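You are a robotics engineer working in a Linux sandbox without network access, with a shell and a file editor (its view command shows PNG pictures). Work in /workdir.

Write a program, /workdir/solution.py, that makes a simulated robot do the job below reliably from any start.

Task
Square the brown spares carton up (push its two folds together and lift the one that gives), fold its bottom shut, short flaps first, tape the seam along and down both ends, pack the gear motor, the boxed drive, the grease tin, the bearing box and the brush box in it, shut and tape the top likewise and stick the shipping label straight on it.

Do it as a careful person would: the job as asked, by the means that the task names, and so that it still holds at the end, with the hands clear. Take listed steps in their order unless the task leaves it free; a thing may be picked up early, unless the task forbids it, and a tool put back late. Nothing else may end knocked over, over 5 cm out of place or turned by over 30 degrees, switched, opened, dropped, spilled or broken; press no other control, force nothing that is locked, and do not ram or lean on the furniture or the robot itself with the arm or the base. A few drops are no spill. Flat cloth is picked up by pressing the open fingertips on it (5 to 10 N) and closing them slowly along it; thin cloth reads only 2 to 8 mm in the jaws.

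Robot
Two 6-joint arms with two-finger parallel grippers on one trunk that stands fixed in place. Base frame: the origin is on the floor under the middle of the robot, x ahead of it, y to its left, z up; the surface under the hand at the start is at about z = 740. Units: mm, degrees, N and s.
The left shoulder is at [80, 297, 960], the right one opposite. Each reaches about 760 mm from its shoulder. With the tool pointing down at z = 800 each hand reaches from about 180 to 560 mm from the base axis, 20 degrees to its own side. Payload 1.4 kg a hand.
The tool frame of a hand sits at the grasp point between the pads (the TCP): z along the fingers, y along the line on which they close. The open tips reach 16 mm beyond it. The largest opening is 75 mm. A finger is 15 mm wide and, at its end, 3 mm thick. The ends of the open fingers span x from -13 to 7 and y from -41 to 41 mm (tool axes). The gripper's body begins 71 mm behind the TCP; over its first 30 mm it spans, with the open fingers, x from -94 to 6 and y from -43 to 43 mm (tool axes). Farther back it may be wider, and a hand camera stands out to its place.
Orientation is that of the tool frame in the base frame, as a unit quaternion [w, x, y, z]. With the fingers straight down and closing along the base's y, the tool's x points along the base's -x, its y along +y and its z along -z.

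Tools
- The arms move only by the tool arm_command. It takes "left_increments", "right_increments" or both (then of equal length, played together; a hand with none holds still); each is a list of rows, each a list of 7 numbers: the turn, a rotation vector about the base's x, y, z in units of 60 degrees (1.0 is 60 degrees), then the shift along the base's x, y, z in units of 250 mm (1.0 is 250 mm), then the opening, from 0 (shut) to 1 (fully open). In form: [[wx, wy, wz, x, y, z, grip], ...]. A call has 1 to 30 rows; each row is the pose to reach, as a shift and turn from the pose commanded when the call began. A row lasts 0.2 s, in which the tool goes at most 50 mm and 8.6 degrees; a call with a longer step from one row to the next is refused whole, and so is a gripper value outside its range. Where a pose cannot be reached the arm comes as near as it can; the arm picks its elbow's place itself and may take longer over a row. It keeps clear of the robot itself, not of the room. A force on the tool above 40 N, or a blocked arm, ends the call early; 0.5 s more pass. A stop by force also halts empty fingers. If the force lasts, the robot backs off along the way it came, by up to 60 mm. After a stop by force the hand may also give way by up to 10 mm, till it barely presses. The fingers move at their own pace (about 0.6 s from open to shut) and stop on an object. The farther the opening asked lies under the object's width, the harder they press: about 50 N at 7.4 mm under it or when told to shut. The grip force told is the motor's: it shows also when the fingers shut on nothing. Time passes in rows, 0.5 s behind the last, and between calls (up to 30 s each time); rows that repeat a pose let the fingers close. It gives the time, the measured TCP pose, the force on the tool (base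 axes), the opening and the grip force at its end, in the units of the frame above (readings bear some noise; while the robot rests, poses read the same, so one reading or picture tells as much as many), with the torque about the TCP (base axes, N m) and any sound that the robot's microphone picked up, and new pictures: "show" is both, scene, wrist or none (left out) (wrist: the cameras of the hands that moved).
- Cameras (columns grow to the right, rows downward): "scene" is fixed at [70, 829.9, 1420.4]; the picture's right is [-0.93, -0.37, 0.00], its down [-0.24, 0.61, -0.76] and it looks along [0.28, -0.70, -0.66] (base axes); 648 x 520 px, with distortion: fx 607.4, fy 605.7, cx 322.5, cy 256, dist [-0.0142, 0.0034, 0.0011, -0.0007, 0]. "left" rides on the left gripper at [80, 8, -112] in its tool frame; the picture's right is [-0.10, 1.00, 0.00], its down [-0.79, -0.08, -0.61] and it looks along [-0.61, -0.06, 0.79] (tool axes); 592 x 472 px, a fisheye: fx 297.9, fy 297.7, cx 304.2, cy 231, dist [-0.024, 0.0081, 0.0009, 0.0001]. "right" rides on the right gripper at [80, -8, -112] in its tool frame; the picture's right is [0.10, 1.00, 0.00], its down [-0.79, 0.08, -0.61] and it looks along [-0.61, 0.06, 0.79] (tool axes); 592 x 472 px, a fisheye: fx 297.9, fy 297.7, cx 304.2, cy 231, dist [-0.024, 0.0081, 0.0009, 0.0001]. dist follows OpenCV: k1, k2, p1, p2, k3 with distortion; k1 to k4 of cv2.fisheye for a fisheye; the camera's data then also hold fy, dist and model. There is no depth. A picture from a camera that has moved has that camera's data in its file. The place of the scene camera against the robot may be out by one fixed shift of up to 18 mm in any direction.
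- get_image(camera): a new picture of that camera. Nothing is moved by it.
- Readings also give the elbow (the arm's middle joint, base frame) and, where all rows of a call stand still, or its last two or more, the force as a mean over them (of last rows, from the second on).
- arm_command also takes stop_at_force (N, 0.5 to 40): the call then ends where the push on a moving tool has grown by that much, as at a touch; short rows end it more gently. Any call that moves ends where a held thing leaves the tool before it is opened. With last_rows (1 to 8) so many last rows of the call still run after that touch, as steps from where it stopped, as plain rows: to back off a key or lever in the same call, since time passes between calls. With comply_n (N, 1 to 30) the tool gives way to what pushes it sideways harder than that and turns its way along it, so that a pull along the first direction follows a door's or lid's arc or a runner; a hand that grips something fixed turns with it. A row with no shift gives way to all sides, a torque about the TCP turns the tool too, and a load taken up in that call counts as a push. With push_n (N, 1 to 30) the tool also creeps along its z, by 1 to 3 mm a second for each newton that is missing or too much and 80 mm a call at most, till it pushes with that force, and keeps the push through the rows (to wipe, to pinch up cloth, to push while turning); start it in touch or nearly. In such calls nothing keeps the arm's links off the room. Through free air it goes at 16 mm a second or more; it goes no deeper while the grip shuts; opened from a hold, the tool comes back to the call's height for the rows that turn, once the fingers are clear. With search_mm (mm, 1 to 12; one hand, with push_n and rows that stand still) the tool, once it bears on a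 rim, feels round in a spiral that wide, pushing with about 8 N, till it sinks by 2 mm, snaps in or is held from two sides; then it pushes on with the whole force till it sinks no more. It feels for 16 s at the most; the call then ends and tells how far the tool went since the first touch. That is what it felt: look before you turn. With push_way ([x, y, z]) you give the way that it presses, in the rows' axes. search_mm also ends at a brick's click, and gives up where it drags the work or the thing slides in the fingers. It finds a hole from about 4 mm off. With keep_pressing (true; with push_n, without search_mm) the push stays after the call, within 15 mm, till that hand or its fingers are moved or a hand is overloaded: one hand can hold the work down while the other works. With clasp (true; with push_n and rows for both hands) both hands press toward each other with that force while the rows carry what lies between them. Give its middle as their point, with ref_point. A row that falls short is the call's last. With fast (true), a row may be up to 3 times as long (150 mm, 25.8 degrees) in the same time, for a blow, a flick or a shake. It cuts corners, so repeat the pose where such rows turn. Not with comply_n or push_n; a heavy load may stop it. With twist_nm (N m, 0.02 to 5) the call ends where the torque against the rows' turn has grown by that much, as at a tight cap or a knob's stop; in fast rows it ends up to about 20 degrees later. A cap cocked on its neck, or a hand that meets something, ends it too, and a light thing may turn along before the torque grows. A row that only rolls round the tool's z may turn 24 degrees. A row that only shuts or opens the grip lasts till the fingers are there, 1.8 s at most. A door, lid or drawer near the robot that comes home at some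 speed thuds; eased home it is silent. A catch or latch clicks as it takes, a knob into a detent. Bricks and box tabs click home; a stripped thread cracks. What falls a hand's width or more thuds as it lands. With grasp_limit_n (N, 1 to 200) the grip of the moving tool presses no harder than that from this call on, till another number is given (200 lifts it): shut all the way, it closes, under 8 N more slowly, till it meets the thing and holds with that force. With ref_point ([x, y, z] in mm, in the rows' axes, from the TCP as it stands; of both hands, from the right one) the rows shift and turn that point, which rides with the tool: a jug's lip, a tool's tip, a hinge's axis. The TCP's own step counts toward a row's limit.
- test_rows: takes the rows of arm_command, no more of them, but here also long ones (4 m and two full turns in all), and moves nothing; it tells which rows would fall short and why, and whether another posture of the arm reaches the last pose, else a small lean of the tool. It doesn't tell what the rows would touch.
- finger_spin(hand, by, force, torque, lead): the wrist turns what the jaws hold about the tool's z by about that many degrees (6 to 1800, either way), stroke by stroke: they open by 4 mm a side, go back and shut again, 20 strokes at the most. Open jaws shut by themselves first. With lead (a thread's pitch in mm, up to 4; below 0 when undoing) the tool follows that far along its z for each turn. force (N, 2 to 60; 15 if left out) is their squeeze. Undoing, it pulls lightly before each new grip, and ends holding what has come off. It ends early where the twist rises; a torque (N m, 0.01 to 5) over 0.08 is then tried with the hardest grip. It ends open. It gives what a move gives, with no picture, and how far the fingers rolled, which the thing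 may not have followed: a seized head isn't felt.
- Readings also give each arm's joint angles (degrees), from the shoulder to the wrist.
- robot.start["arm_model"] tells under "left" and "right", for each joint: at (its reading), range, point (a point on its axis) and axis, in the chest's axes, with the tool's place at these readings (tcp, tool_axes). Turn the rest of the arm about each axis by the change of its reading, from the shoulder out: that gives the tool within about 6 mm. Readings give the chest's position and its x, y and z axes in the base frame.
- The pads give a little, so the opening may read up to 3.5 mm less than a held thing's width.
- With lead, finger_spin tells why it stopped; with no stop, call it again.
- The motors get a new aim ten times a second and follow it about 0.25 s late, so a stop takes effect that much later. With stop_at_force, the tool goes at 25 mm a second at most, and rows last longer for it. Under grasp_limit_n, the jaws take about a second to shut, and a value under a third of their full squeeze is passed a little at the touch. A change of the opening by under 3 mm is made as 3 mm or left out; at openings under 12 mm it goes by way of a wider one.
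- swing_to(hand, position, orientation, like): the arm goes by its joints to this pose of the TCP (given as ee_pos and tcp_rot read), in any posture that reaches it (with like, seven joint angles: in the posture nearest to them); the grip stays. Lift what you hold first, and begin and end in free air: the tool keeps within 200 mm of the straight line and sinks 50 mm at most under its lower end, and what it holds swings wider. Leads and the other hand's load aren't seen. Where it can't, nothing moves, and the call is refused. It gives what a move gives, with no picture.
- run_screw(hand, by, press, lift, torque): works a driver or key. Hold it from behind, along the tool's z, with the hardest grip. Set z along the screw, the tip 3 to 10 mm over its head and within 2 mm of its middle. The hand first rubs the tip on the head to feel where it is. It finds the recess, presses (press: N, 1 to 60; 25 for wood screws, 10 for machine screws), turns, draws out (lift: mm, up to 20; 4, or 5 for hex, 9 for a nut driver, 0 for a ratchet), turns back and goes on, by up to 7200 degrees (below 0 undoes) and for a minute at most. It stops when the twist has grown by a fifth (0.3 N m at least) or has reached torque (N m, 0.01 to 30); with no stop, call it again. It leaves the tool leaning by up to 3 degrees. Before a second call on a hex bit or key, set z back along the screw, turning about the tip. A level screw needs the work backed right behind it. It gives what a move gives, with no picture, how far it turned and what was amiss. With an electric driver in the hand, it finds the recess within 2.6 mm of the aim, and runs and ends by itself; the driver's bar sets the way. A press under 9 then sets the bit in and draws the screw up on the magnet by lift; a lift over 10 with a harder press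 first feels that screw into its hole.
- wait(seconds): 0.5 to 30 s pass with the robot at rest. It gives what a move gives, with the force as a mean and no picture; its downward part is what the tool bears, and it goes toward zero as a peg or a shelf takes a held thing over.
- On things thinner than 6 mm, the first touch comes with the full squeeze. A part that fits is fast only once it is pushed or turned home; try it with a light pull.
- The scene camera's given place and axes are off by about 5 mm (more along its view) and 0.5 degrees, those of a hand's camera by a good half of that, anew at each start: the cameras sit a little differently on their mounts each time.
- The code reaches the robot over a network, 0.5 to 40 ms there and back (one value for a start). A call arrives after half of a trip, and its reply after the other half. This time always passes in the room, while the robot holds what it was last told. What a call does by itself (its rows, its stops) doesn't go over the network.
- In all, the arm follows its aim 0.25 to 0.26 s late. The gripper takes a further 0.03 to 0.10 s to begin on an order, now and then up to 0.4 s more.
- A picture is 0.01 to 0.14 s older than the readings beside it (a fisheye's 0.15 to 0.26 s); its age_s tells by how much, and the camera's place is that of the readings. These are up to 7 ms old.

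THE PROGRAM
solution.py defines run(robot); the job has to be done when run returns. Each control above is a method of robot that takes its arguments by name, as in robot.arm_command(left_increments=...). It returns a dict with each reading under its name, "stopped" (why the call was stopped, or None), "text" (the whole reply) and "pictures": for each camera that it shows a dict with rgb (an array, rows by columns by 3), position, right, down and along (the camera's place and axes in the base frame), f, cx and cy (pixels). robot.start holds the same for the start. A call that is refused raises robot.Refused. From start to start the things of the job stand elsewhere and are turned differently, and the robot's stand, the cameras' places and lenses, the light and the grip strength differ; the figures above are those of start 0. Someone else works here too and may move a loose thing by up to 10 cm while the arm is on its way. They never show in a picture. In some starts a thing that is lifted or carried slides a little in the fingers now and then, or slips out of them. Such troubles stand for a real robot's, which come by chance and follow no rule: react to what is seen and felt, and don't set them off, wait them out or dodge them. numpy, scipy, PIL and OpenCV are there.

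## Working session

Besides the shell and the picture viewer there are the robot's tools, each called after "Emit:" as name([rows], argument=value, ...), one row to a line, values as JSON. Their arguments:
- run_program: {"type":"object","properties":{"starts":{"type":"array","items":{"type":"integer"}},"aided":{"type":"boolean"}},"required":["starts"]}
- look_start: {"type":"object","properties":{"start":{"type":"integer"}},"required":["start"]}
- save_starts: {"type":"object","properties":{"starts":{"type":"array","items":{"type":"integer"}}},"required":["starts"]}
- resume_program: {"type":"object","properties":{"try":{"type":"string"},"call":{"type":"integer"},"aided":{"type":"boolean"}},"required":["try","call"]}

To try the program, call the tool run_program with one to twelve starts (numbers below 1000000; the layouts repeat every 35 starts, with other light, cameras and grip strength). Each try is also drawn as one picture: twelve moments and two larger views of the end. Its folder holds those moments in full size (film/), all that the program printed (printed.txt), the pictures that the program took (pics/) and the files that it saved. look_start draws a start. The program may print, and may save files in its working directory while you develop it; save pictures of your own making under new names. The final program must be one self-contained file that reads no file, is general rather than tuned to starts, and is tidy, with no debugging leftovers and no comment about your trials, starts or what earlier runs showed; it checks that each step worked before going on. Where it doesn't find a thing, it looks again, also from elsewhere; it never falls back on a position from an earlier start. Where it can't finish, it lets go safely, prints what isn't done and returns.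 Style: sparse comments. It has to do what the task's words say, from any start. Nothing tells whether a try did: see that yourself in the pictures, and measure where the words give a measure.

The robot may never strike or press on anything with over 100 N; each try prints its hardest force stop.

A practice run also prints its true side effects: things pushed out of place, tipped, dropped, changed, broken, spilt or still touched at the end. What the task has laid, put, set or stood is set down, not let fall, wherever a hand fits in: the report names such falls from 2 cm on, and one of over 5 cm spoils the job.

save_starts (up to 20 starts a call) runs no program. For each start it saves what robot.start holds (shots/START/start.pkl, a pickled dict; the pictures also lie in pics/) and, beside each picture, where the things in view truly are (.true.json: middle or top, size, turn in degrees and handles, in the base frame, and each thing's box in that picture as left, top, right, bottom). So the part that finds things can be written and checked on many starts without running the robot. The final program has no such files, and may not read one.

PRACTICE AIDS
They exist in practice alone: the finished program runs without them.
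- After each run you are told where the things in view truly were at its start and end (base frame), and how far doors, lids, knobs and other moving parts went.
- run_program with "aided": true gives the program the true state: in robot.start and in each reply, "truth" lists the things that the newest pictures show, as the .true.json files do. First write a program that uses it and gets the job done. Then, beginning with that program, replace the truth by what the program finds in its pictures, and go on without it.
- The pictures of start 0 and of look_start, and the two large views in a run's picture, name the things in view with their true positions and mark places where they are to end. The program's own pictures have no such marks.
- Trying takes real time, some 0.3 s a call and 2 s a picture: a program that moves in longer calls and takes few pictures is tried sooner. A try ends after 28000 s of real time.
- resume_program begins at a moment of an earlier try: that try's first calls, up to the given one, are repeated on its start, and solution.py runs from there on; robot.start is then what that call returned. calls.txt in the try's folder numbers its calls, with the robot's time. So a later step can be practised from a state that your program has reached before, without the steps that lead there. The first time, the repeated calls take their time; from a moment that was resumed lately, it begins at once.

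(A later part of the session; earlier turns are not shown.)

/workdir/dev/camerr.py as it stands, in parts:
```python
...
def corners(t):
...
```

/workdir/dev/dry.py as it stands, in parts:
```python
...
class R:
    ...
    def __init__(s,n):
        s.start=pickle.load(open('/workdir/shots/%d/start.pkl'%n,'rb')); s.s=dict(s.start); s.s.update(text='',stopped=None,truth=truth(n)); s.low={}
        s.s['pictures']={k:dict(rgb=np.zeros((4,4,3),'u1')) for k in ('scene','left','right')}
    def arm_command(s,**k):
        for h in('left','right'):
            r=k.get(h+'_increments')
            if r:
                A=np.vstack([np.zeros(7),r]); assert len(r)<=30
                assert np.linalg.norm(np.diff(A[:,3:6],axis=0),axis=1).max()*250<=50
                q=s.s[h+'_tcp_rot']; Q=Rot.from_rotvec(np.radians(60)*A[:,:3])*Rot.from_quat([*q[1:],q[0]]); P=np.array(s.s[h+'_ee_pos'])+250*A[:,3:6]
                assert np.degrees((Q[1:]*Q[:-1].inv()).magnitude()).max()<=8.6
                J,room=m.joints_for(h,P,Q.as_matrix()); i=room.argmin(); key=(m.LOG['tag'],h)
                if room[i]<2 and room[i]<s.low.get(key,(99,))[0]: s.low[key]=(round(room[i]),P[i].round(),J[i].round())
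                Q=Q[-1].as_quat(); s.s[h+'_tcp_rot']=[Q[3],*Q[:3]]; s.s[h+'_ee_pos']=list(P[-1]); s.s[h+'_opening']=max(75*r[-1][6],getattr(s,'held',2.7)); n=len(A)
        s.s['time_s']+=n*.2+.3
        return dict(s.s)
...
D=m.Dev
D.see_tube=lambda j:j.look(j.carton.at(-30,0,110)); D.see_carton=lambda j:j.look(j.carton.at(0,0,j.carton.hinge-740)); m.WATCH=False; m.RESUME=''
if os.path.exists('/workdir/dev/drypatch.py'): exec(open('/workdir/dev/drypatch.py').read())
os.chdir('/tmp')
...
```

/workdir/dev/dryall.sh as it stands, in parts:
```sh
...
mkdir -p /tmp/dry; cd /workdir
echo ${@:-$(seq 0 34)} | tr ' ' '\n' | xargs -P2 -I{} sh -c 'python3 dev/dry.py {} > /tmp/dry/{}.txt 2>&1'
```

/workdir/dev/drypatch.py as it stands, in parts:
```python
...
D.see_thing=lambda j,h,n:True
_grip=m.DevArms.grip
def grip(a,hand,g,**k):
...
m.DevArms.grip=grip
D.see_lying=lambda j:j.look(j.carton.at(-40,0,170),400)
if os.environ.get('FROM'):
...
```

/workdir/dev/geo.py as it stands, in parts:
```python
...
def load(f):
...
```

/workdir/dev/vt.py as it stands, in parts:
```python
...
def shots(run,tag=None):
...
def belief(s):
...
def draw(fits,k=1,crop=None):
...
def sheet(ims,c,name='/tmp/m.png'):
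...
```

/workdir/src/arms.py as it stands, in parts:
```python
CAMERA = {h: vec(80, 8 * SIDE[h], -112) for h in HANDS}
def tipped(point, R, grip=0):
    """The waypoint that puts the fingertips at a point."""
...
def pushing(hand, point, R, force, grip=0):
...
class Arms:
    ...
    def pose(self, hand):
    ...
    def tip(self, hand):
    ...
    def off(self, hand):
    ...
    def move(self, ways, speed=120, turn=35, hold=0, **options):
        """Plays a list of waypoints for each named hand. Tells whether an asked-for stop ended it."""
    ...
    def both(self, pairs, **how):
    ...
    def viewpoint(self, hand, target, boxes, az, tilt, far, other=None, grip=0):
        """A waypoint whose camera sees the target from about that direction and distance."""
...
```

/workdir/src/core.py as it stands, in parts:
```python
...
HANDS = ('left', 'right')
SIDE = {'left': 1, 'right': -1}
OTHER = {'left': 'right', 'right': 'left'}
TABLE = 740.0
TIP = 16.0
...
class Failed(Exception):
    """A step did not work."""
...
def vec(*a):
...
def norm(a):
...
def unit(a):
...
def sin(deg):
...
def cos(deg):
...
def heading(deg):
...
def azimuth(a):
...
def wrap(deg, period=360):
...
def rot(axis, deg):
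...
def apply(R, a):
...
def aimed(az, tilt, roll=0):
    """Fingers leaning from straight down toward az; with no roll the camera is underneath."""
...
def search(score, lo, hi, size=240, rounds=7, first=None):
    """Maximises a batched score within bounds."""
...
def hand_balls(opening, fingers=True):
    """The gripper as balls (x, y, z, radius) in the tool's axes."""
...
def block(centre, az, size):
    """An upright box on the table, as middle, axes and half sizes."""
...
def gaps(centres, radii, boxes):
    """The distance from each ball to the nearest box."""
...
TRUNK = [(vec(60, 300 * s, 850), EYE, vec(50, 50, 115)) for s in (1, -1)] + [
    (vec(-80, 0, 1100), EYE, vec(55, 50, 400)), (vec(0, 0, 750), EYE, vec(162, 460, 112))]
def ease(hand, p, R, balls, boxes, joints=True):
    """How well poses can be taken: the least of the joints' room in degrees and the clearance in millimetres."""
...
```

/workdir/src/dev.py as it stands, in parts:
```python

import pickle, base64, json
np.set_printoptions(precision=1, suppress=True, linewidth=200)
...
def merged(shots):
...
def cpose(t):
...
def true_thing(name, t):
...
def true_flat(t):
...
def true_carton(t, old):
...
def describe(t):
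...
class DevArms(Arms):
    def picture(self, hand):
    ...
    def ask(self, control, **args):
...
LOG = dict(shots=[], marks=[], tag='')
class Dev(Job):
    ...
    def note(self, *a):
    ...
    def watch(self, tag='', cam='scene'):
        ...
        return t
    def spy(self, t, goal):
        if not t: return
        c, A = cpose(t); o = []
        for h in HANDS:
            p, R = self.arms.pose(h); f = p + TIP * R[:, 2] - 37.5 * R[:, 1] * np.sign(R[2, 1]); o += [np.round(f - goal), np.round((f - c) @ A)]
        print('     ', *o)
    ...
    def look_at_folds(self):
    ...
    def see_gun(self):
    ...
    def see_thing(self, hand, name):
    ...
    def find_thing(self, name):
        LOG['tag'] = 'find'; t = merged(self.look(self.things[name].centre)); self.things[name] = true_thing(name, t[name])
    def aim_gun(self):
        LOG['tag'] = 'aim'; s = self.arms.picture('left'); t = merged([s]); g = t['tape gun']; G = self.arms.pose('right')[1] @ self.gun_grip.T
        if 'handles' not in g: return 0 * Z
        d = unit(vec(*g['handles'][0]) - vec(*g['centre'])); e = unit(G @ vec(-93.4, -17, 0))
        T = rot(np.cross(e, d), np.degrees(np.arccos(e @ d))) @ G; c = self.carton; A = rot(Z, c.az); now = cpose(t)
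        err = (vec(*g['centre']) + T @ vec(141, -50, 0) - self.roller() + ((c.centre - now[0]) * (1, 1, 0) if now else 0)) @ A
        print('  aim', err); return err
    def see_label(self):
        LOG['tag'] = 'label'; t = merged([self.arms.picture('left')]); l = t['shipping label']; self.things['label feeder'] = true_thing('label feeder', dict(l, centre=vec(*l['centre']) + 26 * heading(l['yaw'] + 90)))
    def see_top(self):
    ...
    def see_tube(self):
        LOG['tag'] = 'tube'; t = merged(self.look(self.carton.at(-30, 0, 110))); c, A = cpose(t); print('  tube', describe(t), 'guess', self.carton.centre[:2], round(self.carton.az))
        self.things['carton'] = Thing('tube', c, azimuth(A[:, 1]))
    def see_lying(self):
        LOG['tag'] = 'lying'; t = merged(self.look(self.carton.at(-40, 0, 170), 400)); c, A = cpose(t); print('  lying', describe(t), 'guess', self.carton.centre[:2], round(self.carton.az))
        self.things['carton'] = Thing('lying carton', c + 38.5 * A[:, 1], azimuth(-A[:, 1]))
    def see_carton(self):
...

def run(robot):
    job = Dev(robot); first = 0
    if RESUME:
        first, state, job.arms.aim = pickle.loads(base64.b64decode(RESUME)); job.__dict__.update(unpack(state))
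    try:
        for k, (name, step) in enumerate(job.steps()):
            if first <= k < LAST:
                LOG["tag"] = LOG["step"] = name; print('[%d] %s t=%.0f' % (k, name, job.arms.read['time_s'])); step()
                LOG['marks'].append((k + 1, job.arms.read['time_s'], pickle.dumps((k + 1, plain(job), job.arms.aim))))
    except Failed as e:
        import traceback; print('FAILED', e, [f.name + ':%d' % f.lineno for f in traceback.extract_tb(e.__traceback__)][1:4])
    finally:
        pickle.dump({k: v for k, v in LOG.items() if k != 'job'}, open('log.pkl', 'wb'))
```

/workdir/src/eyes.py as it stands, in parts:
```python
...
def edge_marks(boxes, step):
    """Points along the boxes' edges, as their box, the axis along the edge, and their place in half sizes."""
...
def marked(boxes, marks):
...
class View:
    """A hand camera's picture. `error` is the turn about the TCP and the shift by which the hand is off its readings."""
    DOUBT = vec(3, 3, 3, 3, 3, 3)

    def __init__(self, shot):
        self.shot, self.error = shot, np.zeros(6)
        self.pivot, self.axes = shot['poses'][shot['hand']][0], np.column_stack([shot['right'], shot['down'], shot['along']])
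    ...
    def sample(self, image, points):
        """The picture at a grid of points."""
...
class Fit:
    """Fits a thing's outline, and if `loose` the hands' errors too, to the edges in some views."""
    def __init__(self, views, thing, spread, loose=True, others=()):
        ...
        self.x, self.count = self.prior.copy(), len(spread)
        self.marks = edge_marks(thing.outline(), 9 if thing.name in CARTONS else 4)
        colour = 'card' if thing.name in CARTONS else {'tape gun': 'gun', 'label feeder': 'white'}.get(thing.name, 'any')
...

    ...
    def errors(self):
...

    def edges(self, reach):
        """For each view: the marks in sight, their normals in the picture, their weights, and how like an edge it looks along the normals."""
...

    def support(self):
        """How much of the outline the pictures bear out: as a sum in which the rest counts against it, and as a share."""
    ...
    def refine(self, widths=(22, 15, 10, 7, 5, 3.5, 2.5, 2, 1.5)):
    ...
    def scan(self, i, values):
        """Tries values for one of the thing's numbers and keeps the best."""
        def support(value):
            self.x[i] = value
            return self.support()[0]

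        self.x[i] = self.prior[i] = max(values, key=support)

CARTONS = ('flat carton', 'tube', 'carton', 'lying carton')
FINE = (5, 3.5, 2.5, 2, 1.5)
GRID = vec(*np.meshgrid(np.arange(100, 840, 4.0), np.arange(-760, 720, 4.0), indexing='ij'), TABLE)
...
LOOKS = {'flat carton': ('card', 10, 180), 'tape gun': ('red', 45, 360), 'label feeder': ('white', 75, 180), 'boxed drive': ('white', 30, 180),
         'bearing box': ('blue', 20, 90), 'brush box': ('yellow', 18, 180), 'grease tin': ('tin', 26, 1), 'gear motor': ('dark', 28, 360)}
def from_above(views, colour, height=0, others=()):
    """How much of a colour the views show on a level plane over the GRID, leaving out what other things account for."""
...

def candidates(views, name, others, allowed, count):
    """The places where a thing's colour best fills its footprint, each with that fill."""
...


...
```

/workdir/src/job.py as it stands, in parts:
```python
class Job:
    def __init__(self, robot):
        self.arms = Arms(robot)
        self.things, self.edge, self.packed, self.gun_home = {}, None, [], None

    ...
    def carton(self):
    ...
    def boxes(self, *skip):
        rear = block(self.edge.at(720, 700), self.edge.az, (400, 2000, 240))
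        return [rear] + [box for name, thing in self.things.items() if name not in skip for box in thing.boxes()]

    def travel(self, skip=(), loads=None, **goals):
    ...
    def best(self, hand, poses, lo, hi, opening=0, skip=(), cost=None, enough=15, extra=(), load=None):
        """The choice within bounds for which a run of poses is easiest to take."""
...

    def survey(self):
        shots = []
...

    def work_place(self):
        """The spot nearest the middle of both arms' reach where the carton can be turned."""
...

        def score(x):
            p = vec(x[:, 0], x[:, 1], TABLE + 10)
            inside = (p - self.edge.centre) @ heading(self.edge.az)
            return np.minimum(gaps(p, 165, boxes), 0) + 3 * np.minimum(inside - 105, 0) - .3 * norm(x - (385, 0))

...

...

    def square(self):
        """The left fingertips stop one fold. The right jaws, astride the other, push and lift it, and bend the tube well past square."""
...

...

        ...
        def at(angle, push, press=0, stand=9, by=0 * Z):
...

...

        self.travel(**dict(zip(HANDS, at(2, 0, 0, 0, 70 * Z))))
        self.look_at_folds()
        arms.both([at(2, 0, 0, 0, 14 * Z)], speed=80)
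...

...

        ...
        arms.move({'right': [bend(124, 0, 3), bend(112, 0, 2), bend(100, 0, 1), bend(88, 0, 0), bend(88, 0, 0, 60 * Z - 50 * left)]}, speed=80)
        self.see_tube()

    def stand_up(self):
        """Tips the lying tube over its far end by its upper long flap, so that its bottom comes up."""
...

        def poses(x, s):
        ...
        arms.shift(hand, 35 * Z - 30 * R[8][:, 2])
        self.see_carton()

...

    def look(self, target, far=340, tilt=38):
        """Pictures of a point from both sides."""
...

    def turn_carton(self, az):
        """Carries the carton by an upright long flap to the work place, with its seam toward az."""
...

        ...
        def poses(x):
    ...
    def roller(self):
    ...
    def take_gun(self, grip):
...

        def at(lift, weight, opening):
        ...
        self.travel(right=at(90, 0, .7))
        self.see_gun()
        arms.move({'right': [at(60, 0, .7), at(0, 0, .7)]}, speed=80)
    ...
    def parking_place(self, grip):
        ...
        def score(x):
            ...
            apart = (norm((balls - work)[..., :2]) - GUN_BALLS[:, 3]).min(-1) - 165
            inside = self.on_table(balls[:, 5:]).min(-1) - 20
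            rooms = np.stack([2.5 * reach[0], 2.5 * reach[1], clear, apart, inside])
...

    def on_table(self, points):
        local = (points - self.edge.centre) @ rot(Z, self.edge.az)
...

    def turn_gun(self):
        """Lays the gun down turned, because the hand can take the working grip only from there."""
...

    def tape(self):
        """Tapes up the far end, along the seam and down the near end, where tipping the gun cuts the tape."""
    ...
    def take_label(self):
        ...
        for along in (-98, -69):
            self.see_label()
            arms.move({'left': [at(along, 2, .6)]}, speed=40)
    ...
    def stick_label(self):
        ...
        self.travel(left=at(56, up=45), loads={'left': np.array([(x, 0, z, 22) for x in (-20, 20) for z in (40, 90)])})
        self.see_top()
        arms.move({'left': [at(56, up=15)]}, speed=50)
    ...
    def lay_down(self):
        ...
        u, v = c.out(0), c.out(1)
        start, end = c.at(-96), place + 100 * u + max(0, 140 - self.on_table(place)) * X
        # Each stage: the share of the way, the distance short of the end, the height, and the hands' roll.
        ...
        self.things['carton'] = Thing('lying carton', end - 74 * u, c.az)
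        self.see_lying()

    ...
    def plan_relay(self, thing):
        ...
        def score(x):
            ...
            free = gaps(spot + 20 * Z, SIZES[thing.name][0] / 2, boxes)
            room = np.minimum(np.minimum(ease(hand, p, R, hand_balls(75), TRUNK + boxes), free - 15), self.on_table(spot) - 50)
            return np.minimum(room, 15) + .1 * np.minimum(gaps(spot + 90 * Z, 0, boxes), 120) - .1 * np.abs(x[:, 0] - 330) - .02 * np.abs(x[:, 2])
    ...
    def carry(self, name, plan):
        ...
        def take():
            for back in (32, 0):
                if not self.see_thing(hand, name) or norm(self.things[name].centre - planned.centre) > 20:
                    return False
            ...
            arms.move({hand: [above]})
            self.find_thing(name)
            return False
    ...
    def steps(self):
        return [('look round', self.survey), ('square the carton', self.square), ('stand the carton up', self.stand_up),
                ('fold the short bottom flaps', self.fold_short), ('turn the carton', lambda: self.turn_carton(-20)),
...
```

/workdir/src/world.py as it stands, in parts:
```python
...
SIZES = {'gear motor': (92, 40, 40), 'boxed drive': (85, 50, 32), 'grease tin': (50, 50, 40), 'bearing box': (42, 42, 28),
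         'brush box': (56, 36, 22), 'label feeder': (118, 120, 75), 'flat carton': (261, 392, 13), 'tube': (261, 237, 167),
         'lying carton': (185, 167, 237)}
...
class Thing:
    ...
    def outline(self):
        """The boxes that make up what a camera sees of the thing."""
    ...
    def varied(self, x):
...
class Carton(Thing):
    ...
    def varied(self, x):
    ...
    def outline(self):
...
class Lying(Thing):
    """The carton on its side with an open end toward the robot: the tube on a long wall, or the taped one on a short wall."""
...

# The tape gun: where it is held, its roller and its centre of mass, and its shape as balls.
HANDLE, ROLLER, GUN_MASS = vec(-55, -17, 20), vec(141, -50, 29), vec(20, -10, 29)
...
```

View /tmp/m.png

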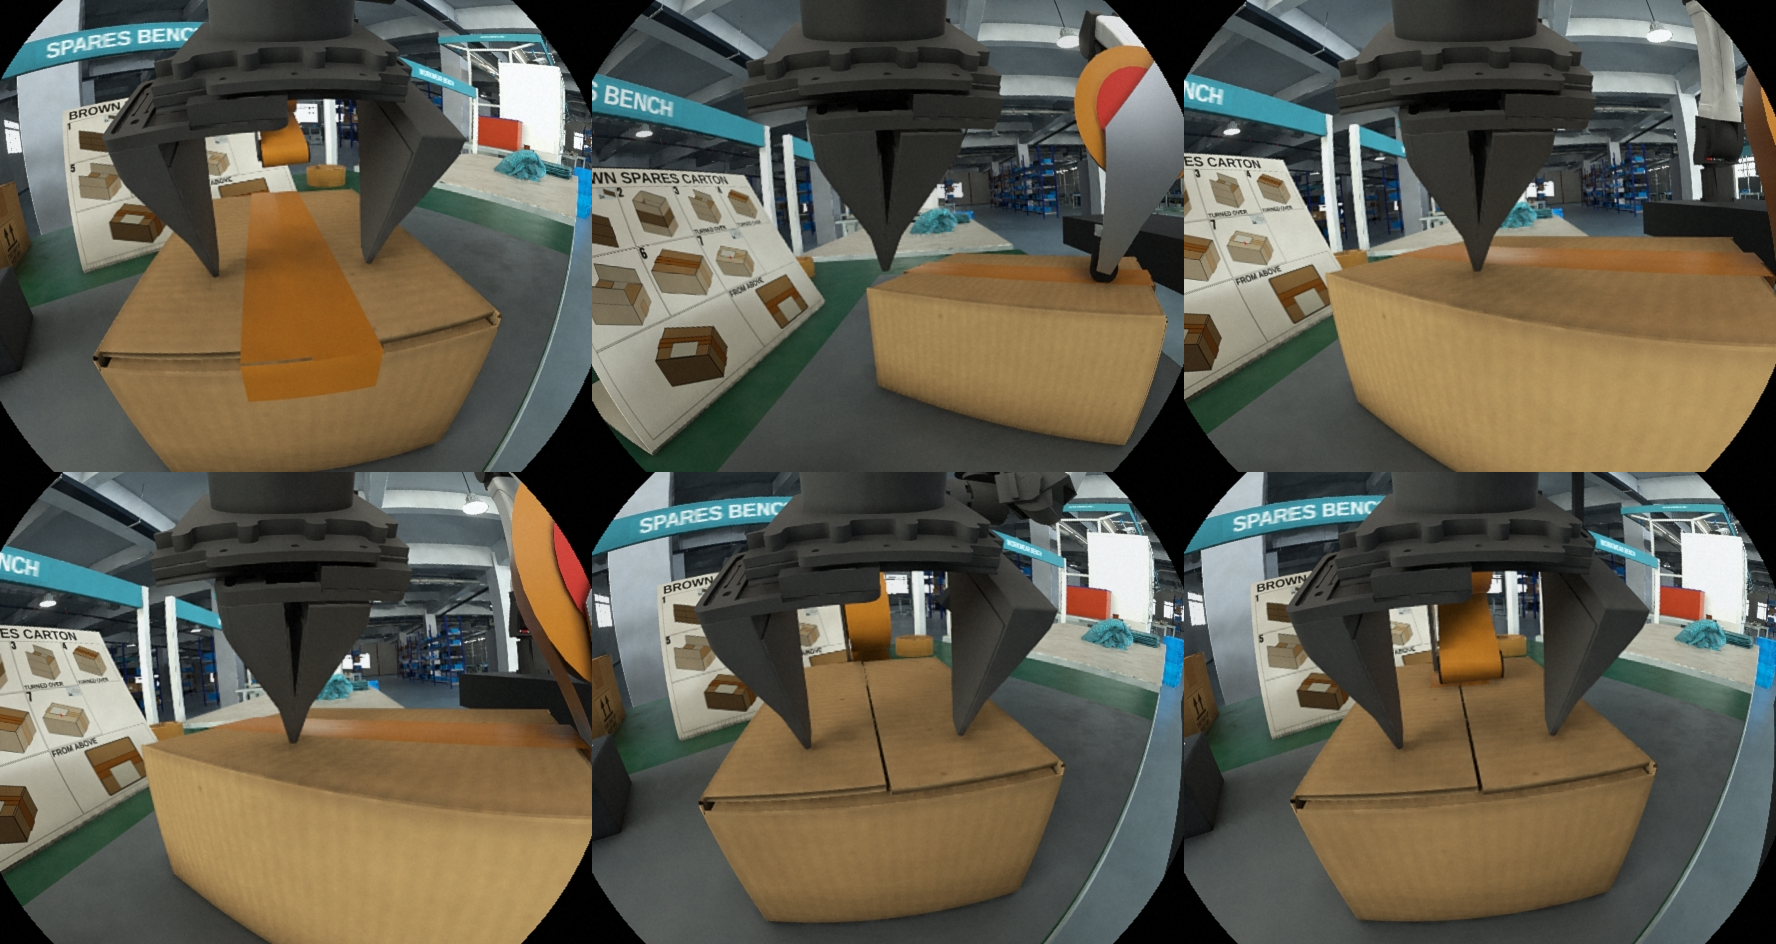

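```bash
cd /workdir; python3 - <<'E'
s=open('src/eyes.py').read()
s=s.replace("DOUBT = vec(3, 3, 3, 3, 3, 3)","DOUBT = vec(3, 3, 3, 4.5, 4.5, 4.5)")
s=s.replace('''    def edges(self, reach):''','''    def as_read(self):
        """The thing where the hands' readings will have it."""
        error, thing = self.errors.mean(0), self.thing
        thing.centre, thing.az = thing.centre - error[3:] * (1, 1, 0), thing.az - error[2]
        return thing

    def edges(self, reach):''')
s=s[:s.index("def candidates(")]+'''def footprint_fills(views, name, others, turns):
    """For each turn of a thing and each place on the GRID: how well its colour fills its footprint and no more."""
    colour, height, _ = LOOKS[name]
    own = np.float32(from_above(views, colour, height, others))
    shape = np.float32(from_above(views, 'any', height, others)) if colour in ('tin', 'dark') else own
    offsets = np.arange(-70, 71) * 4.0
    points = vec(*np.meshgrid(offsets, offsets, indexing='ij'), TABLE + height)
    for az in turns:
        gap = gaps(points, 0, [(c, R, half + 50 * Z) for c, R, half in Thing(name, (0, 0), az).outline()])
        inside, ring = (np.float32(part / part.sum()) for part in (gap < 0, (gap > 6) & (gap < 30)))
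        yield np.minimum(cv2.filter2D(shape, -1, inside - ring), 3 * cv2.filter2D(own, -1, inside))


def find(views, name, others, allowed, guess=None, loose=True):
    """The best fit of a thing among others, or None if nothing looks like it."""
    period = LOOKS[name][2]
    turns = np.arange(0, period, 12) - 90.0
    fills = np.array(list(footprint_fills(views, name, others, turns))) * allowed
    starts, left = [guess] if guess else [], fills.copy()
    for _ in range(5):
        k, i, j = np.unravel_index(left.argmax(), left.shape)
        starts.append(Thing(name, GRID[i, j], turns[k]))
        left[np.abs(wrap(turns - turns[k], period)) < 40, max(i - 3, 0):i + 4, max(j - 3, 0):j + 4] = 0

    def fill(thing):
        return fills[np.abs(wrap(turns - thing.az, period)) < 15][:, norm(GRID - thing.centre) < 18].max(initial=0)

    widths = (30, 22, 15, 10, 7) if name in CARTONS else (15, 10, 7) if loose else (7,)
    fits = [Fit(views, thing, (30, 30, 15), loose, others).refine(widths + FINE) for thing in starts]
    share, filled, fit = max(((fit.support()[1], fill(fit.thing), fit) for fit in fits), key=lambda found: found[0] + found[1])
    NOTE('find', name, share, filled)
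    return fit if share > .35 and filled > .2 else None


def table_corner(views):
    """The table's near right corner, from where its green cloth begins."""
    cloth = cv2.blur(from_above(views, 'cloth'), (3, 3))
    front, right = (np.argmax(line[4:] - line[:-4] - .002 * np.arange(len(line) - 4)) + 2 for line in (
        cloth[:80].mean(1) / cloth[:80].mean(1).max(), cloth[60:130, :90].mean(0)))
    return GRID[front, right]


def on_table(points, corner):
    """How far points lie inside the working part of the table."""
    x, y, _ = np.moveaxis(points - corner, -1, 0)
    return np.minimum(np.minimum(x, 500 - x), y)


def find_all(views):
    """The table's corner, and whichever things can be found. The flat carton also tells the hands' errors."""
    flat = find(views, 'flat carton', [], 1)
    if not flat:
        return None, {}
    for view, error in zip(views, flat.errors):
        view.error = error
    corner, things = table_corner(views), {'carton': flat.thing}
    for name in list(LOOKS)[1:]:
        fit = find(views, name, [box for thing in things.values() for box in thing.boxes()], on_table(GRID, corner) > -20, loose=False)
        if fit:
            things[name] = fit.thing
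    return corner, things


def displaced(views, guess):
    """The guess, shifted and turned to where it covers the most card."""
    boxes = guess.outline()
    points = marked(boxes, edge_marks(boxes, 60)) - guess.centre
    tries = vec(*np.meshgrid(*[np.arange(-130, 131, 13)] * 2, np.arange(-32, 33, 8))).reshape(-1, 3)
    points = guess.centre + (tries * (1, 1, 0))[:, None] + points @ np.swapaxes(rot(Z, tries[:, 2]), 1, 2)
    cover = sum(view.sample(cv2.blur(view.colours['card'] * view.free + .5 * (1 - view.free), (15, 15)), points).mean(1) for view in views)
    return guess.varied(np.concatenate([tries[cover.argmax()], 0 * np.array(SPREADS[guess.name][3:])]))


def fit_carton(views, guess, others):
    """The best of several fits of the carton, begun round the guess or, failing that, farther off. None if none holds."""
    def fitted(start, first):
        fit = Fit(views, start, SPREADS[guess.name], others=others).refine(first + (7, 5))
        for i in range(4, fit.count):
            fit.scan(i, np.arange(-70, 106, 5) - guess.flaps[i - 4])
        return fit.refine((7,) + FINE)

    fits = [fitted(guess, first) for first in ((15, 10), (36, 28, 22, 15, 10))]
    if max(fit.support()[1] for fit in fits) < .8:
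        fits += [fitted(displaced(views, guess), first) for first in ((15, 10), (36, 28, 22, 15, 10))]
    fit = max(fits, key=lambda fit: fit.support()[0])
    NOTE('fit', guess.name, fit.support()[1])
    return fit if fit.support()[1] > .6 else None


def tape_end(view, guess, A):
    """How far to the side of and above a guessed place the gun's roller is seen, by the tape that runs round it."""
    aside, up = np.meshgrid(np.arange(-64, 65.0), np.arange(-50, 51.0))
    image = view.sample(view.colours['tape'] * view.free, guess + vec(0, aside, up) @ A.T)
    inside = (np.abs(aside) < 24) & (np.abs(up + 2) < 11)
    ring = (np.abs(aside) < 34) & (np.abs(up + 7) < 16) & ~inside
    fill = cv2.filter2D(image, -1, np.float32(inside / inside.sum() - ring / ring.sum())) * (np.abs(aside) < 32) * (np.abs(up) < 26)
    NOTE('roller', fill.max())
    return vec(0, aside.flat[fill.argmax()], up.flat[fill.argmax()]) if fill.max() > .4 else None
'''
s=s.replace('''CARTONS = ('flat carton', 'tube', 'carton', 'lying carton')
''','''# How far a guess of the carton may be out: in x, y and turn, then in shear and in its flaps.
SPREADS = {'flat carton': (25, 25, 10), 'tube': (25, 25, 10, 8), 'lying carton': (25, 25, 10, 1), 'carton': (25, 25, 10, 3, 12, 12, 12, 12)}
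''')
s=s.replace("in CARTONS","in SPREADS")
s=s.replace('''        def support(value):
            self.x[i] = value
            return self.support()[0]
''','''        def support(value):
            self.x[i] = value
            return self.support()[0] - .12 * min(abs(value), 30)
''')
open('src/eyes.py','w').write(s)

s=open('src/job.py').read()
s=s.replace("self.things, self.edge, self.packed, self.gun_home = {}, None, [], None","self.things, self.corner, self.packed, self.gun_home = {}, None, [], None")
s=s.replace("rear = block(self.edge.at(720, 700), self.edge.az, (400, 2000, 240))","rear = block(self.corner + vec(720, 700, 0), 0, (400, 2000, 240))")
s=s.replace('''            inside = (p - self.edge.centre) @ heading(self.edge.az)
            return np.minimum(gaps(p, 165, boxes), 0) + 3 * np.minimum(inside - 105, 0)''','''            return np.minimum(gaps(p, 165, boxes), 0) + 3 * np.minimum(on_table(p, self.corner) - 105, 0)''')
a=s.index("    def on_table(self, points):"); b=s.index("    def turn_gun(")
s=s[:a]+s[b:]
s=s.replace("self.on_table(balls[:, 5:])","on_table(balls[:, 5:], self.corner)").replace("self.on_table(place)","on_table(place, self.corner)").replace("self.on_table(spot)","on_table(spot, self.corner)")
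a=s.index("    def survey(self):"); b=s.index("    def work_place(")
s=s[:a]+'''    # Looking

    def views(self, *hands):
        return [View(self.arms.picture(h)) for h in hands]

    def survey(self):
        views = []
        for az, r, z, tilt in ((0, 110, 1135, 10), (20, 170, 1150, 18), (-14, 200, 1155, 20), (5, 270, 1130, 28), (-30, 150, 1140, 15)):
            goals = {}
            for h in HANDS:
                R = aimed(az * SIDE[h], tilt)
                goals[h] = vec(60, 300 * SIDE[h], z) + r * heading(az * SIDE[h]) - R @ CAMERA[h], R, 0
            self.arms.travel(goals, [])
            views += self.views(*HANDS)
            if len(views) > 4:
                self.corner, self.things = find_all(views)
                if len(self.things) == len(LOOKS):
                    return
        raise Failed('not found: ' + ', '.join(name for name in ('carton', *LOOKS)[:1] + tuple(LOOKS)[1:] if name not in self.things))

    def look(self, target, far=340, tilt=38, swing=0):
        """Views of a point from both sides."""
        goals = {}
        for h in HANDS:
            az = azimuth(target - vec(100, 400 * SIDE[h], 0)) + swing * SIDE[h]
            goals[h] = self.arms.viewpoint(h, target, self.boxes(), az, tilt, far, goals.get(OTHER[h]))
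        self.travel(**goals)
        return self.views(*HANDS)

    def others(self, name):
        return [box for other, thing in self.things.items() if other != name for box in thing.boxes()]

    def update_carton(self, views):
        fit = fit_carton(views, self.carton, self.others('carton'))
        if fit:
            self.things['carton'] = fit.as_read()
        return fit

    def see_carton(self):
        c = self.carton
        target = c.at(0, 0, c.hinge - TABLE) if c.name == 'carton' else c.at(-35, 0, .7 * SIZES[c.name][2])
        for far, tilt, swing in ((400 if c.name == 'lying carton' else 340, 38, 0), (430, 28, 25), (400, 45, -20)):
            fit = self.update_carton(self.look(target, far, tilt, swing))
            if fit:
                return fit
        raise Failed('the carton is not as it should be')

    def spot(self, name, views, within=130):
        """Brings the place of a loose thing up to date. Tells whether it was seen."""
        old = self.things[name]
        fit = find(views, name, self.others(name), norm(GRID - old.centre) < within, old)
        if fit:
            new = self.things[name] = fit.as_read()
            new.az = old.az + wrap(new.az - old.az, LOOKS[name][2])
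        return bool(fit)

    def find_again(self, name):
        for k, (far, tilt, swing) in enumerate(((300, 20, 0), (380, 30, 35), (380, 25, -35))):
            if self.spot(name, self.look(self.things[name].centre, far, tilt, swing), 150 + 200 * k):
                return
        raise Failed('the %s is not to be found' % name)

'''+s[b:]
a=s.index("    def look(self, target, far=340, tilt=38):"); b=s.index("    def turn_carton(")
s=s[:a]+s[b:]
s=s.replace("self.look_at_folds()","self.update_carton(self.views(*HANDS))")
s=s.replace("self.things['carton'] = Thing('tube',","self.things['carton'] = Lying('tube',").replace("Thing('lying carton',","Lying('lying carton',")
s=s.replace("self.see_tube()","self.see_carton()").replace("self.see_lying()","self.see_carton()")
s=s.replace("self.see_gun()","self.spot('tape gun', self.views('right'))")
s=s.replace("self.see_label()","self.spot('label feeder', self.views('left'))")
s=s.replace("self.see_top()","self.update_carton(self.views('left'))")
s=s.replace("self.see_thing(hand, name)","self.spot(name, self.views(hand))").replace("self.find_thing(name)","self.find_again(name)")
s=s.replace('''    def tape(self):''','''    def aim_gun(self):
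        """Where the left camera sees the roller against the carton, less where it is read; in the carton's axes."""
        c, (view,) = self.carton, self.views('left')
        fit = Fit([view], c, (4, 4, 1.5, .5, .5, .5, .5, .5), others=self.others('carton')).refine((22, 15, 10, 7) + FINE)
        view.error, seen = fit.errors[0], fit.thing
        return tape_end(view, seen.at(*(self.roller() - c.centre) @ rot(Z, c.az)), rot(Z, seen.az))

    def tape(self):''')
open('src/job.py','w').write(s)

s=open('src/dev.py').read()
a=s.index("    def spy("); b=s.index("def run(robot)")
s=s[:a]+'''    def views(self, *hands):
        LOG['tag'] = sys._getframe(1).f_code.co_name + '/' + sys._getframe(2).f_code.co_name
        return Job.views(self, *hands)
    def survey(self):
        Job.survey(self); t = merged(LOG['shots'])
        if t: print('  corner', self.corner[:2], *[compare(v, t) for v in self.things.values()])
    def update_carton(self, views):
        g = self.carton; fit = Job.update_carton(self, views); t = merged([v.shot for v in views]); c = self.carton
        print('  seen' if fit else '  UNSEEN', 'moved', np.round(c.centre - g.centre)[:2], round(c.az - g.az), compare(c, t), 'sh%.0f' % getattr(c, 'shear', 0), np.round(getattr(c, 'flaps', [])), '|', describe(t))
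        if 'label' in LOG['step'] and 'shipping label' in t and cpose(t):
            T = true_carton(t, c); print('    label', (vec(*t['shipping label']['centre']) - T.centre) @ rot(Z, T.az), t['shipping label']['yaw'] + 90 - T.az, t['shipping label']['foot_top_z'])
        if 'pack' in LOG['step'] and self.packed and self.packed[-1].name in t and cpose(t):
            k = self.packed[-1]; T = true_carton(t, c)
            print('    ', k.name, np.round((vec(*t[k.name]['centre']) - T.centre) @ rot(Z, T.az - 90)), t[k.name]['yaw'], 'plan', np.round((k.centre - g.centre) @ rot(Z, g.az - 90))[:2], {a: v for a, v in t[k.name].items() if 'tilt' in a or 'lean' in a})
        return fit
    def spot(self, name, views, *a):
        g = self.things[name]; ok = Job.spot(self, name, views, *a); c = self.things[name]
        print('  spot' if ok else '  UNSPOTTED', 'moved', np.round(c.centre - g.centre)[:2], round(c.az - g.az), compare(c, merged([v.shot for v in views])))
        return ok
    def aim_gun(self):
        seen = Job.aim_gun(self); t = merged(LOG['shots'][-1:]); g = t.get('tape gun', {}); G = self.arms.pose('right')[1] @ self.gun_grip.T; err = None
        if 'handles' in g:
            d = unit(vec(*g['handles'][0]) - vec(*g['centre'])); e = unit(G @ vec(-93.4, -17, 0))
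            T = rot(np.cross(e, d), np.degrees(np.arccos(e @ d))) @ G; c = self.carton; A = rot(Z, c.az); now = cpose(t)
            err = (vec(*g['centre']) + T @ vec(141, -50, 0) - self.roller() + ((c.centre - now[0]) * (1, 1, 0) if now else 0)) @ A
        print('  aim', seen, 'true', err); return seen


def compare(c, t):
    try:
        if c.name == 'label feeder': l = t['shipping label']; T = true_thing(c.name, dict(l, centre=vec(*l['centre']) + 26 * heading(l['yaw'] + 90)))
        elif c.name == 'flat carton': T = true_flat(t)
        elif c.name == 'carton': T = true_carton(t, c)
        elif c.name == 'tube': p, A = cpose(t); T = Thing('tube', p, azimuth(A[:, 1]))
        elif c.name == 'lying carton': p, A = cpose(t); T = Thing('tube', p + 38.5 * A[:, 1], azimuth(-A[:, 1]))
        else: T = true_thing(c.name, t[c.name])
    except Exception: return c.name[:4] + '?'
    return '%s(%d,%d,%d)' % (c.name[:4], *np.round(c.centre - T.centre)[:2], round(wrap(c.az - T.az, min(180, LOOKS.get(c.name, (0, 0, 180))[2]))))


def NOTE(*a):
    if a[0] != 'find' or a[2] < .5 or a[3] < .3: print('   ', *['%.2f' % x if isinstance(x, (float, np.floating)) else x for x in a], end=';')


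'''+s[b:]
s=s.replace("import pickle, base64, json","import pickle, base64, json, sys")
open('src/dev.py','w').write(s)
E
cat > /tmp/e.py <<'E'
exec(open('/workdir/dev/vt.py').read())
ims=[]
for run,tag in (('096','tube'),('092','tube'),('061','tube'),('071','lying'),('070','lying'),('068','lying'),('096','folds')):
    S=shots(run,tag)
    for a,b in zip(S[::2],S[1::2]):
        B=belief(a); g=B['things']['carton']; t=merged([a,b]); g=Lying(g.name,g.centre,g.az) if tag!='folds' else g
        V=[view(a),view(b)]; t0=time.time(); f=fit_carton(V,g,[x for k,v in B['things'].items() if k!='carton' for x in v.boxes()])
        print(run,compare(g,t),f and (compare(f.as_read(),t),round(getattr(f.thing,'shear',0))),describe(t)[:50],'%.1f'%(time.time()-t0))
        if f and (tag!='folds' and run in('092','071')): ims+=draw([f],.8)
sheet(ims,4)
E
python3 /tmp/e.py
```

```text
    fit tube 0.93;096 tube(-18,2,-7) ('tube(-4,1,1)', 1) c[413.  -2. 824.] az19 tip90 lean89 w[91.8]  0.3
    fit tube 0.44;096 tube(-5,28,1) None c[481.  -7. 757.] az39 tip77 lean62 w[19.8]  0.8
    fit tube 0.49;096 tube(-37,-104,2) None c[505. 154. 734.] az9 tip68 lean52 w[2.0]  0.7
    fit tube 0.95;096 tube(-23,3,-12) ('tube(-2,-3,-2)', 1) c[508.  -3. 824.] az22 tip90 lean89 w[92.1]  0.3
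    fit tube 0.95;096 tube(-14,19,-6) ('tube(-3,1,-1)', 1) c[399. -19. 824.] az12 tip90 lean90 w[91.8]  0.3
    fit tube 0.42;096 tube(-9,23,-7) None c[518. -18. 743.] az29 tip91 lean58 w[2.0]  0.7
    fit tube 0.55;096 tube(-10,-112,2) None c[545. 131. 729.] az34 tip66 lean53 w[2.0]  0.7
    fit tube 0.92;092 tube(-17,32,-5) ('tube(0,0,1)', -11) c[402. -32. 821.] az7 tip90 lean86 w[76.3]  0.3
    fit tube 0.93;061 tube(-13,14,-7) ('tube(2,1,1)', 1) c[398. -14. 824.] az1 tip90 lean90 w[90.9]  0.3
    fit lying carton 0.93;070 lyin(12,-5,1) ('lyin(-1,6,1)', 0) c[433. -19. 859.] az-22 tip90 lean-0 w[90.6] bb=90 0.3
    fit flat carton 0.89;096 flat(0,0,0) ('flat(0,-1,1)', 0) c[320.  19. 742.] az63 tip59 lean53 w[2.0]  0.1
    fit flat carton 0.72;096 flat(0,1,0) ('flat(0,0,1)', 0) c[392. -12. 732.] az37 tip71 lean56 w[2.0]  0.2
    fit flat carton 0.74;096 flat(0,1,0) ('flat(6,6,0)', 0) c[481.  52. 732.] az34 tip70 lean56 w[2.0]  0.2
    fit flat carton 0.86;096 flat(0,1,0) ('flat(-3,-2,2)', 0) c[470.  48. 749.] az7 tip95 lean62 w[2.0]  0.1
    fit flat carton 0.87;096 flat(1,1,0) ('flat(2,5,3)', 0) c[502. 142. 755.] az19 tip75 lean67 w[2.0]  0.1
    fit flat carton 0.85;096 flat(0,1,0) ('flat(2,1,-1)', 0) c[481.   2. 732.] az34 tip70 lean56 w[2.0]  0.1
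    fit flat carton 0.89;096 flat(0,1,0) ('flat(6,1,-1)', 0) c[381.   2. 732.] az34 tip70 lean56 w[2.0]  0.1
    fit flat carton 0.82;096 flat(1,1,0) ('flat(-6,2,1)', 0) c[313. -61. 732.] az30 tip70 lean56 w[2.0]  0.1
    fit flat carton 0.94;096 flat(0,1,0) ('flat(4,4,0)', 0) c[523. -26. 728.] az26 tip90 lean69 w[2.0]  0.1
    fit flat carton 0.82;096 flat(0,1,0) ('flat(8,4,4)', 0) c[538. 102. 744.] az-41 tip112 lean60 w[2.0]  0.1
```

```bash
cd /workdir; python3 - <<'E'
s=open('src/job.py').read()
a=s.index("    def square(self):"); b=s.index("    def stand_up(")
s=s[:a]+'''    def slide_flat(self):
        """Drags the flat carton under two fingertips to where both hands have room at its folds."""
        arms, boxes = self.arms, TRUNK + self.boxes('carton')
        rim, share = marked(self.carton.boxes(), edge_marks(self.carton.boxes(), 25)) - self.carton.centre, np.linspace(0, 1, 5)[:, None]
        rim = rim[rim[:, 2] > 5]

        def score(x):
            flat = self.carton
            centre, A = vec(x[:, :1], x[:, 1:2], TABLE), rot(Z, x[:, 2:3])
            rooms = [ease(h, centre + apply(A, p), A @ R, hand_balls(opening), boxes).min(-1)
                     for h, opening, (p, R) in (('left', 0, stop_poses(x[:, 3:6])), ('right', 40, lift_poses(x[:, 6:])))]
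            swept = (flat.centre + share * (centre - flat.centre))[:, :, None] + rim @ np.swapaxes(rot(Z, share.T * (x[:, 2:3] - flat.az)), -1, -2)
            clear = gaps(swept, 0, boxes[len(TRUNK):]).min(-1)
            rooms += [clear[:, -1], clear.min(1) - clear[:, 0] + 25, on_table(centre[:, 0], self.corner) - 85]
            return -np.maximum(20 - np.array(rooms), 0).sum(0) - np.abs(x - (385, 0, 0, *STOP[2], *LIFT[2])) @ (.05, .02, .15, *[.1] * 6)

        x, room = search(score, (300, -200, -30, *STOP[0], *LIFT[0]), (600, 200, 30, *STOP[1], *LIFT[1]), size=180, rounds=12)
        goal = Thing('flat carton', x, x[2])
        self.note('slide', x, room, 'from', self.carton.centre[:2], self.carton.az)

        def at(place, up=0, press=0, drag=0):
            points = [[flat.at(-25, 135 * SIDE[h], 10 + up) for flat in (place, self.carton, goal)] for h in HANDS]
            return [pushing(h, p, aimed(place.az - 15 * SIDE[h], 6), drag * unit(end - start) - press * Z) for h, (p, start, end) in zip(HANDS, points)]

        for _ in range(3):
            flat = self.carton
            if norm(flat.centre - goal.centre) < 16 and abs(flat.az - goal.az) < 5:
                return
            self.travel(**dict(zip(HANDS, at(flat, 60))))
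            arms.both([at(flat, 10), at(flat, 0, 8)], speed=50)
            arms.both([at(flat, 0, 8, 4.5), at(goal, 0, 8, 4.5)], speed=50)
            self.note('dragged', [(arms.tip(h) - goal.centre) @ rot(Z, goal.az) for h in HANDS])
            arms.both([at(goal), at(goal, 60)], speed=60)
            self.things['carton'] = goal
            self.see_carton()

    def square(self):
        """The left fingertips stop one fold. The right jaws, astride the other, push and lift it, and bend the tube well past square."""
        arms, flat = self.arms, self.carton

        def choose(hand, poses, bounds, opening):
            def placed(x):
                p, R = poses(x)
                return flat.centre + p @ rot(Z, flat.az).T, rot(Z, flat.az) @ R

            return self.best(hand, placed, *bounds[:2], opening, ['carton'], lambda x: np.abs(x - bounds[2]) @ (.2, .1, .2))

        (x, room), (y, more) = choose('left', stop_poses, STOP, 0), choose('right', lift_poses, LIFT, 40)
        self.note('square', x, room, y, more)
        stop = stop_poses(x[None])[1][0, 0]
        A, C = vec(x[2], 206, 2), vec(y[2], -208, 3)

        def waypoint(hand, point, R, force, grip=0):
            turn = rot(Z, flat.az)
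            return pushing(hand, flat.at(*point), turn @ R, turn @ force, grip)

        def at(angle, push, press=0, stand=9, by=0 * Z):
            fold, point, R, grip = astride(np.float64(angle), *y[:2], C)
            way = unit(A - fold)
            return waypoint('left', A + by, stop, -push * way * (1, 1, 0) - stand * Z), waypoint('right', point + by, R, push * way - press * Z, grip)

        def tips():
            p, R = arms.pose('right')
            return (np.stack([arms.tip('left'), p + TIP * R[:, 2] - arms.opening('right') / 2 * R[:, 1]]) - flat.centre) @ rot(Z, flat.az)

        self.travel(**dict(zip(HANDS, at(2, 0, 0, 0, 70 * Z))))
        self.update_carton(self.views(*HANDS))
        flat = self.carton
        arms.both([at(2, 0, 0, 0, 14 * Z)], speed=80)
        arms.both([at(2, 0, 3, 7, -2 * Z)], speed=30)
        A, C = tips()
        self.note('down', A, C)
        C = C + 12 * Y
        arms.move({'right': [at(2, 5, 2)[1]]}, speed=30)
        A, C = tips()
        span = norm(A - C)
        self.note('span', span, A, C)
        for stage in ((3, 9), (5, 13), (8, 17), (12, 20), (18, 18), (30, 10), (45, 7), (65, 5), (88, 3.5)):
            arms.both([at(*stage)], speed=50)
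            self.note(stage, tips()[0] - A, tips()[1] - C, span - norm(np.subtract(*tips())), describe(merged([dict(truth=arms.ask('get_image', camera='right').get('truth'))]))[-30:] if stage[0] in (5, 12, 18, 45, 88) else '')
        shift = float(np.clip((self.work_place() - flat.at(0, 77)) @ heading(flat.az + 90), -170, -50)) * Y
        arms.both([at(88, 3.5, 0, 0, 10 * Z), at(88, 3.5, 0, 0, 10 * Z + shift), at(90, 3, 9, 0, shift)], speed=70)
        self.things['carton'] = Lying('tube', flat.at(*(77 * Y + shift)), flat.az)
        self.watch('shifted')
        arms.move({'left': [waypoint('left', A + shift + by, stop, 0 * Z) for by in ((0, 30, 25), (-40, 60, 200), (-60, 150, 220))]}, speed=180)

        def bend(angle, push, press, by=0):
            _, point, R, grip = astride(np.float64(angle), *y[:2], C)
            return waypoint('right', point + shift + by, R, push * Y - press * Z, grip)

        arms.move({'right': [bend(100, 2.5, 9), bend(112, 1.5, 8), bend(124, 1, 7), bend(136, 1, 9)]}, speed=60)
        self.watch('over')
        arms.ask('wait', seconds=8)
        arms.move({'right': [bend(124, 0, 3), bend(112, 0, 2), bend(100, 0, 1), bend(88, 0, 0), bend(88, 0, 0, 60 * Z - 50 * Y)]}, speed=80)
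        self.see_carton()

'''+s[b:]
s=s.replace("('look round', self.survey), ","('look round', self.survey), ('slide the flat carton', self.slide_flat), ")
open('src/job.py','w').write(s)
s=open('src/world.py').read()
s=s.replace('''# The tape gun: where''','''# Squaring, in the flat carton's axes. A hand's choices are its slant, its lean and its place along the fold: least, most and best.
STOP = (27, -5, -30), (42, 40, 15), (32, 12, -5)
LIFT = (25, 0, -30), (45, 40, 15), (38, 10, -5)


def stop_poses(x):
    return tipped(vec(x[:, 2:], vec(204, 204, 175), vec(3, -18, 3)), rot(-X, x[:, :1]) @ aimed(0, x[:, 1:2] + vec(0, -4, 0)))[:2]


def astride(angle, slant, lean, start):
    """The rising fold, and the point between the fingertips, their axes and their opening, when the walls stand at an angle."""
    fold = start + 162 * vec(0, cos(2) - cos(angle), sin(angle) - sin(2))
    opening = np.interp(angle, (15, 30, 45, 88), (32, 27, 27, 55))
    depth = np.interp(angle, (15, 45, 65, 90, 112, 136), (3, 24, 28, 27, 18, 11))
    aside = np.interp(angle, (45, 65, 90), (13.5, 8, 0)) + np.interp(angle, (15, 30), (2.5, 0))
    S = rot(X, np.interp(angle, (15, 50), (0, 1)) * (np.minimum(45, 90 - angle / 2) - slant) + slant)
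    return fold, fold + aside[..., None] * S[..., 1] - depth[..., None] * S[..., 2], S @ aimed(0, lean), opening / 75


def lift_poses(x):
    return tipped(*astride(vec(2, 2, 45, 90), x[:, :1], x[:, 1:2], vec(x[:, 2:], vec(-207, -170, -198, -198), 3))[1:3])[:2]


# The tape gun: where''')
open('src/world.py','w').write(s)

# dry runs: vision replaced by belief
s=open('dev/dry.py').read()
a=s.index("D.see_tube="); b=s.index("if os.path.exists('/workdir/dev/drypatch.py')")
s=s[:a]+"m.WATCH=False; m.RESUME=''\n"+s[b:]
open('dev/dry.py','w').write(s)
s=open('dev/drypatch.py').read()
s='''D.views=lambda j,*h:[None]*len(h)
D.spot=lambda j,*a:True
D.update_carton=lambda j,v:True
D.aim_gun=lambda j:m.vec(0,0,0)
def _survey(j):
    t=m.merged([j.arms.robot.s]); f=m.true_flat(t) if any(k.endswith('wall') for k in t) else None
    if f is None or 'carton' in t: c=t['carton']; az=c['yaw']+90; f=m.Thing('flat carton',m.vec(*c['centre'])-80*m.heading(az+90),az)
    j.things={k:m.true_thing(k,t[k]) for k in m.GOODS+('tape gun','label feeder') if k in t}; j.things['carton']=f
    n=j.arms.robot.n; C=json.load(open('/workdir/data/corners.json'))
    j.corner=m.vec(*C.get(str(n),(f.at(0,80)[0]-170,f.at(0,80)[1]-800)),740)
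    j.arms.travel({h:(m.vec(290,290*m.SIDE[h],1040),m.aimed(-15*m.SIDE[h],25),0) for h in m.HANDS},[])
D.survey=_survey
'''+s[s.index("_grip=m.DevArms.grip"):s.index("D.see_lying")]
open('dev/drypatch.py','w').write(s)
s=open('dev/dry.py').read()
s=s.replace("s.low={}","s.low={}; s.n=n").replace("key=(m.LOG['tag'],h)","key=(m.LOG['step'],h)")
open('dev/dry.py','w').write(s)
import json
json.dump({0:(200,-640),1:(250,-688),2:(350,-536),3:(300,-584),4:(300,-692),6:(200,-676),7:(200,-740),8:(350,-688),9:(350,-584),10:(300,-648),11:(250,-644),12:(300,-684)},open('data/corners.json','w'))
E
cd src; ./mk.py -l 3; cd ..; python3 dev/dry.py 0 2 7 8 9 10 11 2>&1 | grep -E "==|slide \[|square \[|REACH|Error|FAIL|sim|File"
```

```text
== start 0
  slide [320.3  76.7   0.1  32.5   6.6  12.3  36.4  10.6  -2.1] -8.3 from [322.6   9.7] 12.0
  square [32.  10.9 -5.1] 15.0 [38. 10. -5.] 17.8
  sim 50 s, cpu 1 s
== start 2
  slide [448.1 100.   -9.3  27.   40.  -11.9  35.8  33.4 -10.3] -21.2 from [497.  135.4] -19.0
  square [27.7 40.  -5. ] 15.0 [38. 31. -5.] 15.1
  sim 57 s, cpu 1 s
== start 7
  slide [370.2 -72.5   3.1  27.3  17.2  12.4  25.   29.6 -26.1] -10.8 from [316.8 -62.9] -3.0
  square [30.6 15.2 -5. ] 15.0 [29.4 30.5 -5. ] 15.1
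  sim 52 s, cpu 1 s
== start 8
  slide [498.1  -4.   -2.   37.9   7.   10.4  36.6  32.5 -24. ] -16.6 from [519.3 -19.6] 23.0
  square [31.9  2.7  4.1] 15.0 [38.  33.3 -5.1] 15.1
  !! REACH ('slide the flat carton', 'right') 0 [ 532. -171.  836.] [ 16.  72.  24.  82.  87. -16.]
  sim 56 s, cpu 1 s
== start 9
  slide [455.9  77.9   6.   30.7  38.1 -22.5  32.5  29.5 -28.9] -15.4 from [535. 100.] 0.0
  square [31.8 40.  -5. ] 15.0 [37.6 38.4 -5. ] 15.1
  !! REACH ('slide the flat carton', 'right') 0 [489. -66. 848.] [27. 70. 24. 82. 90. 13.]
  sim 58 s, cpu 2 s
== start 10
  slide [405.1  20.6  11.1  30.5  18.5 -17.1  25.7  39.3 -23.4] -11.1 from [485.  50.] 0.0
  square [31.8 18.9 -5. ] 15.1 [26.8 40.  -5.6] 15.0
  sim 55 s, cpu 1 s
== start 11
  slide [385.2  43.6  -9.5  31.3  23.3   1.   39.   10.2  -6.6] -15.9 from [471.   41.1] 13.0
  square [27.  18.  -3.6] 11.7 [38.  10.1 -5. ] 21.8
  sim 54 s, cpu 1 s
```

```bash
cd /workdir/src; sed -i 's/flat.at(-25, 135 \* SIDE\[h\], 10 + up)/flat.at(-40, 135 * SIDE[h], 10 + up)/; s/at(flat, 60))))/at(flat, 45))))/; s/arms.both(\[at(goal), at(goal, 60)\], speed=60)/arms.both([at(goal), at(goal, 45)], speed=60)/' job.py; ./mk.py -l 3 -w
```

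```text
(no output)
```

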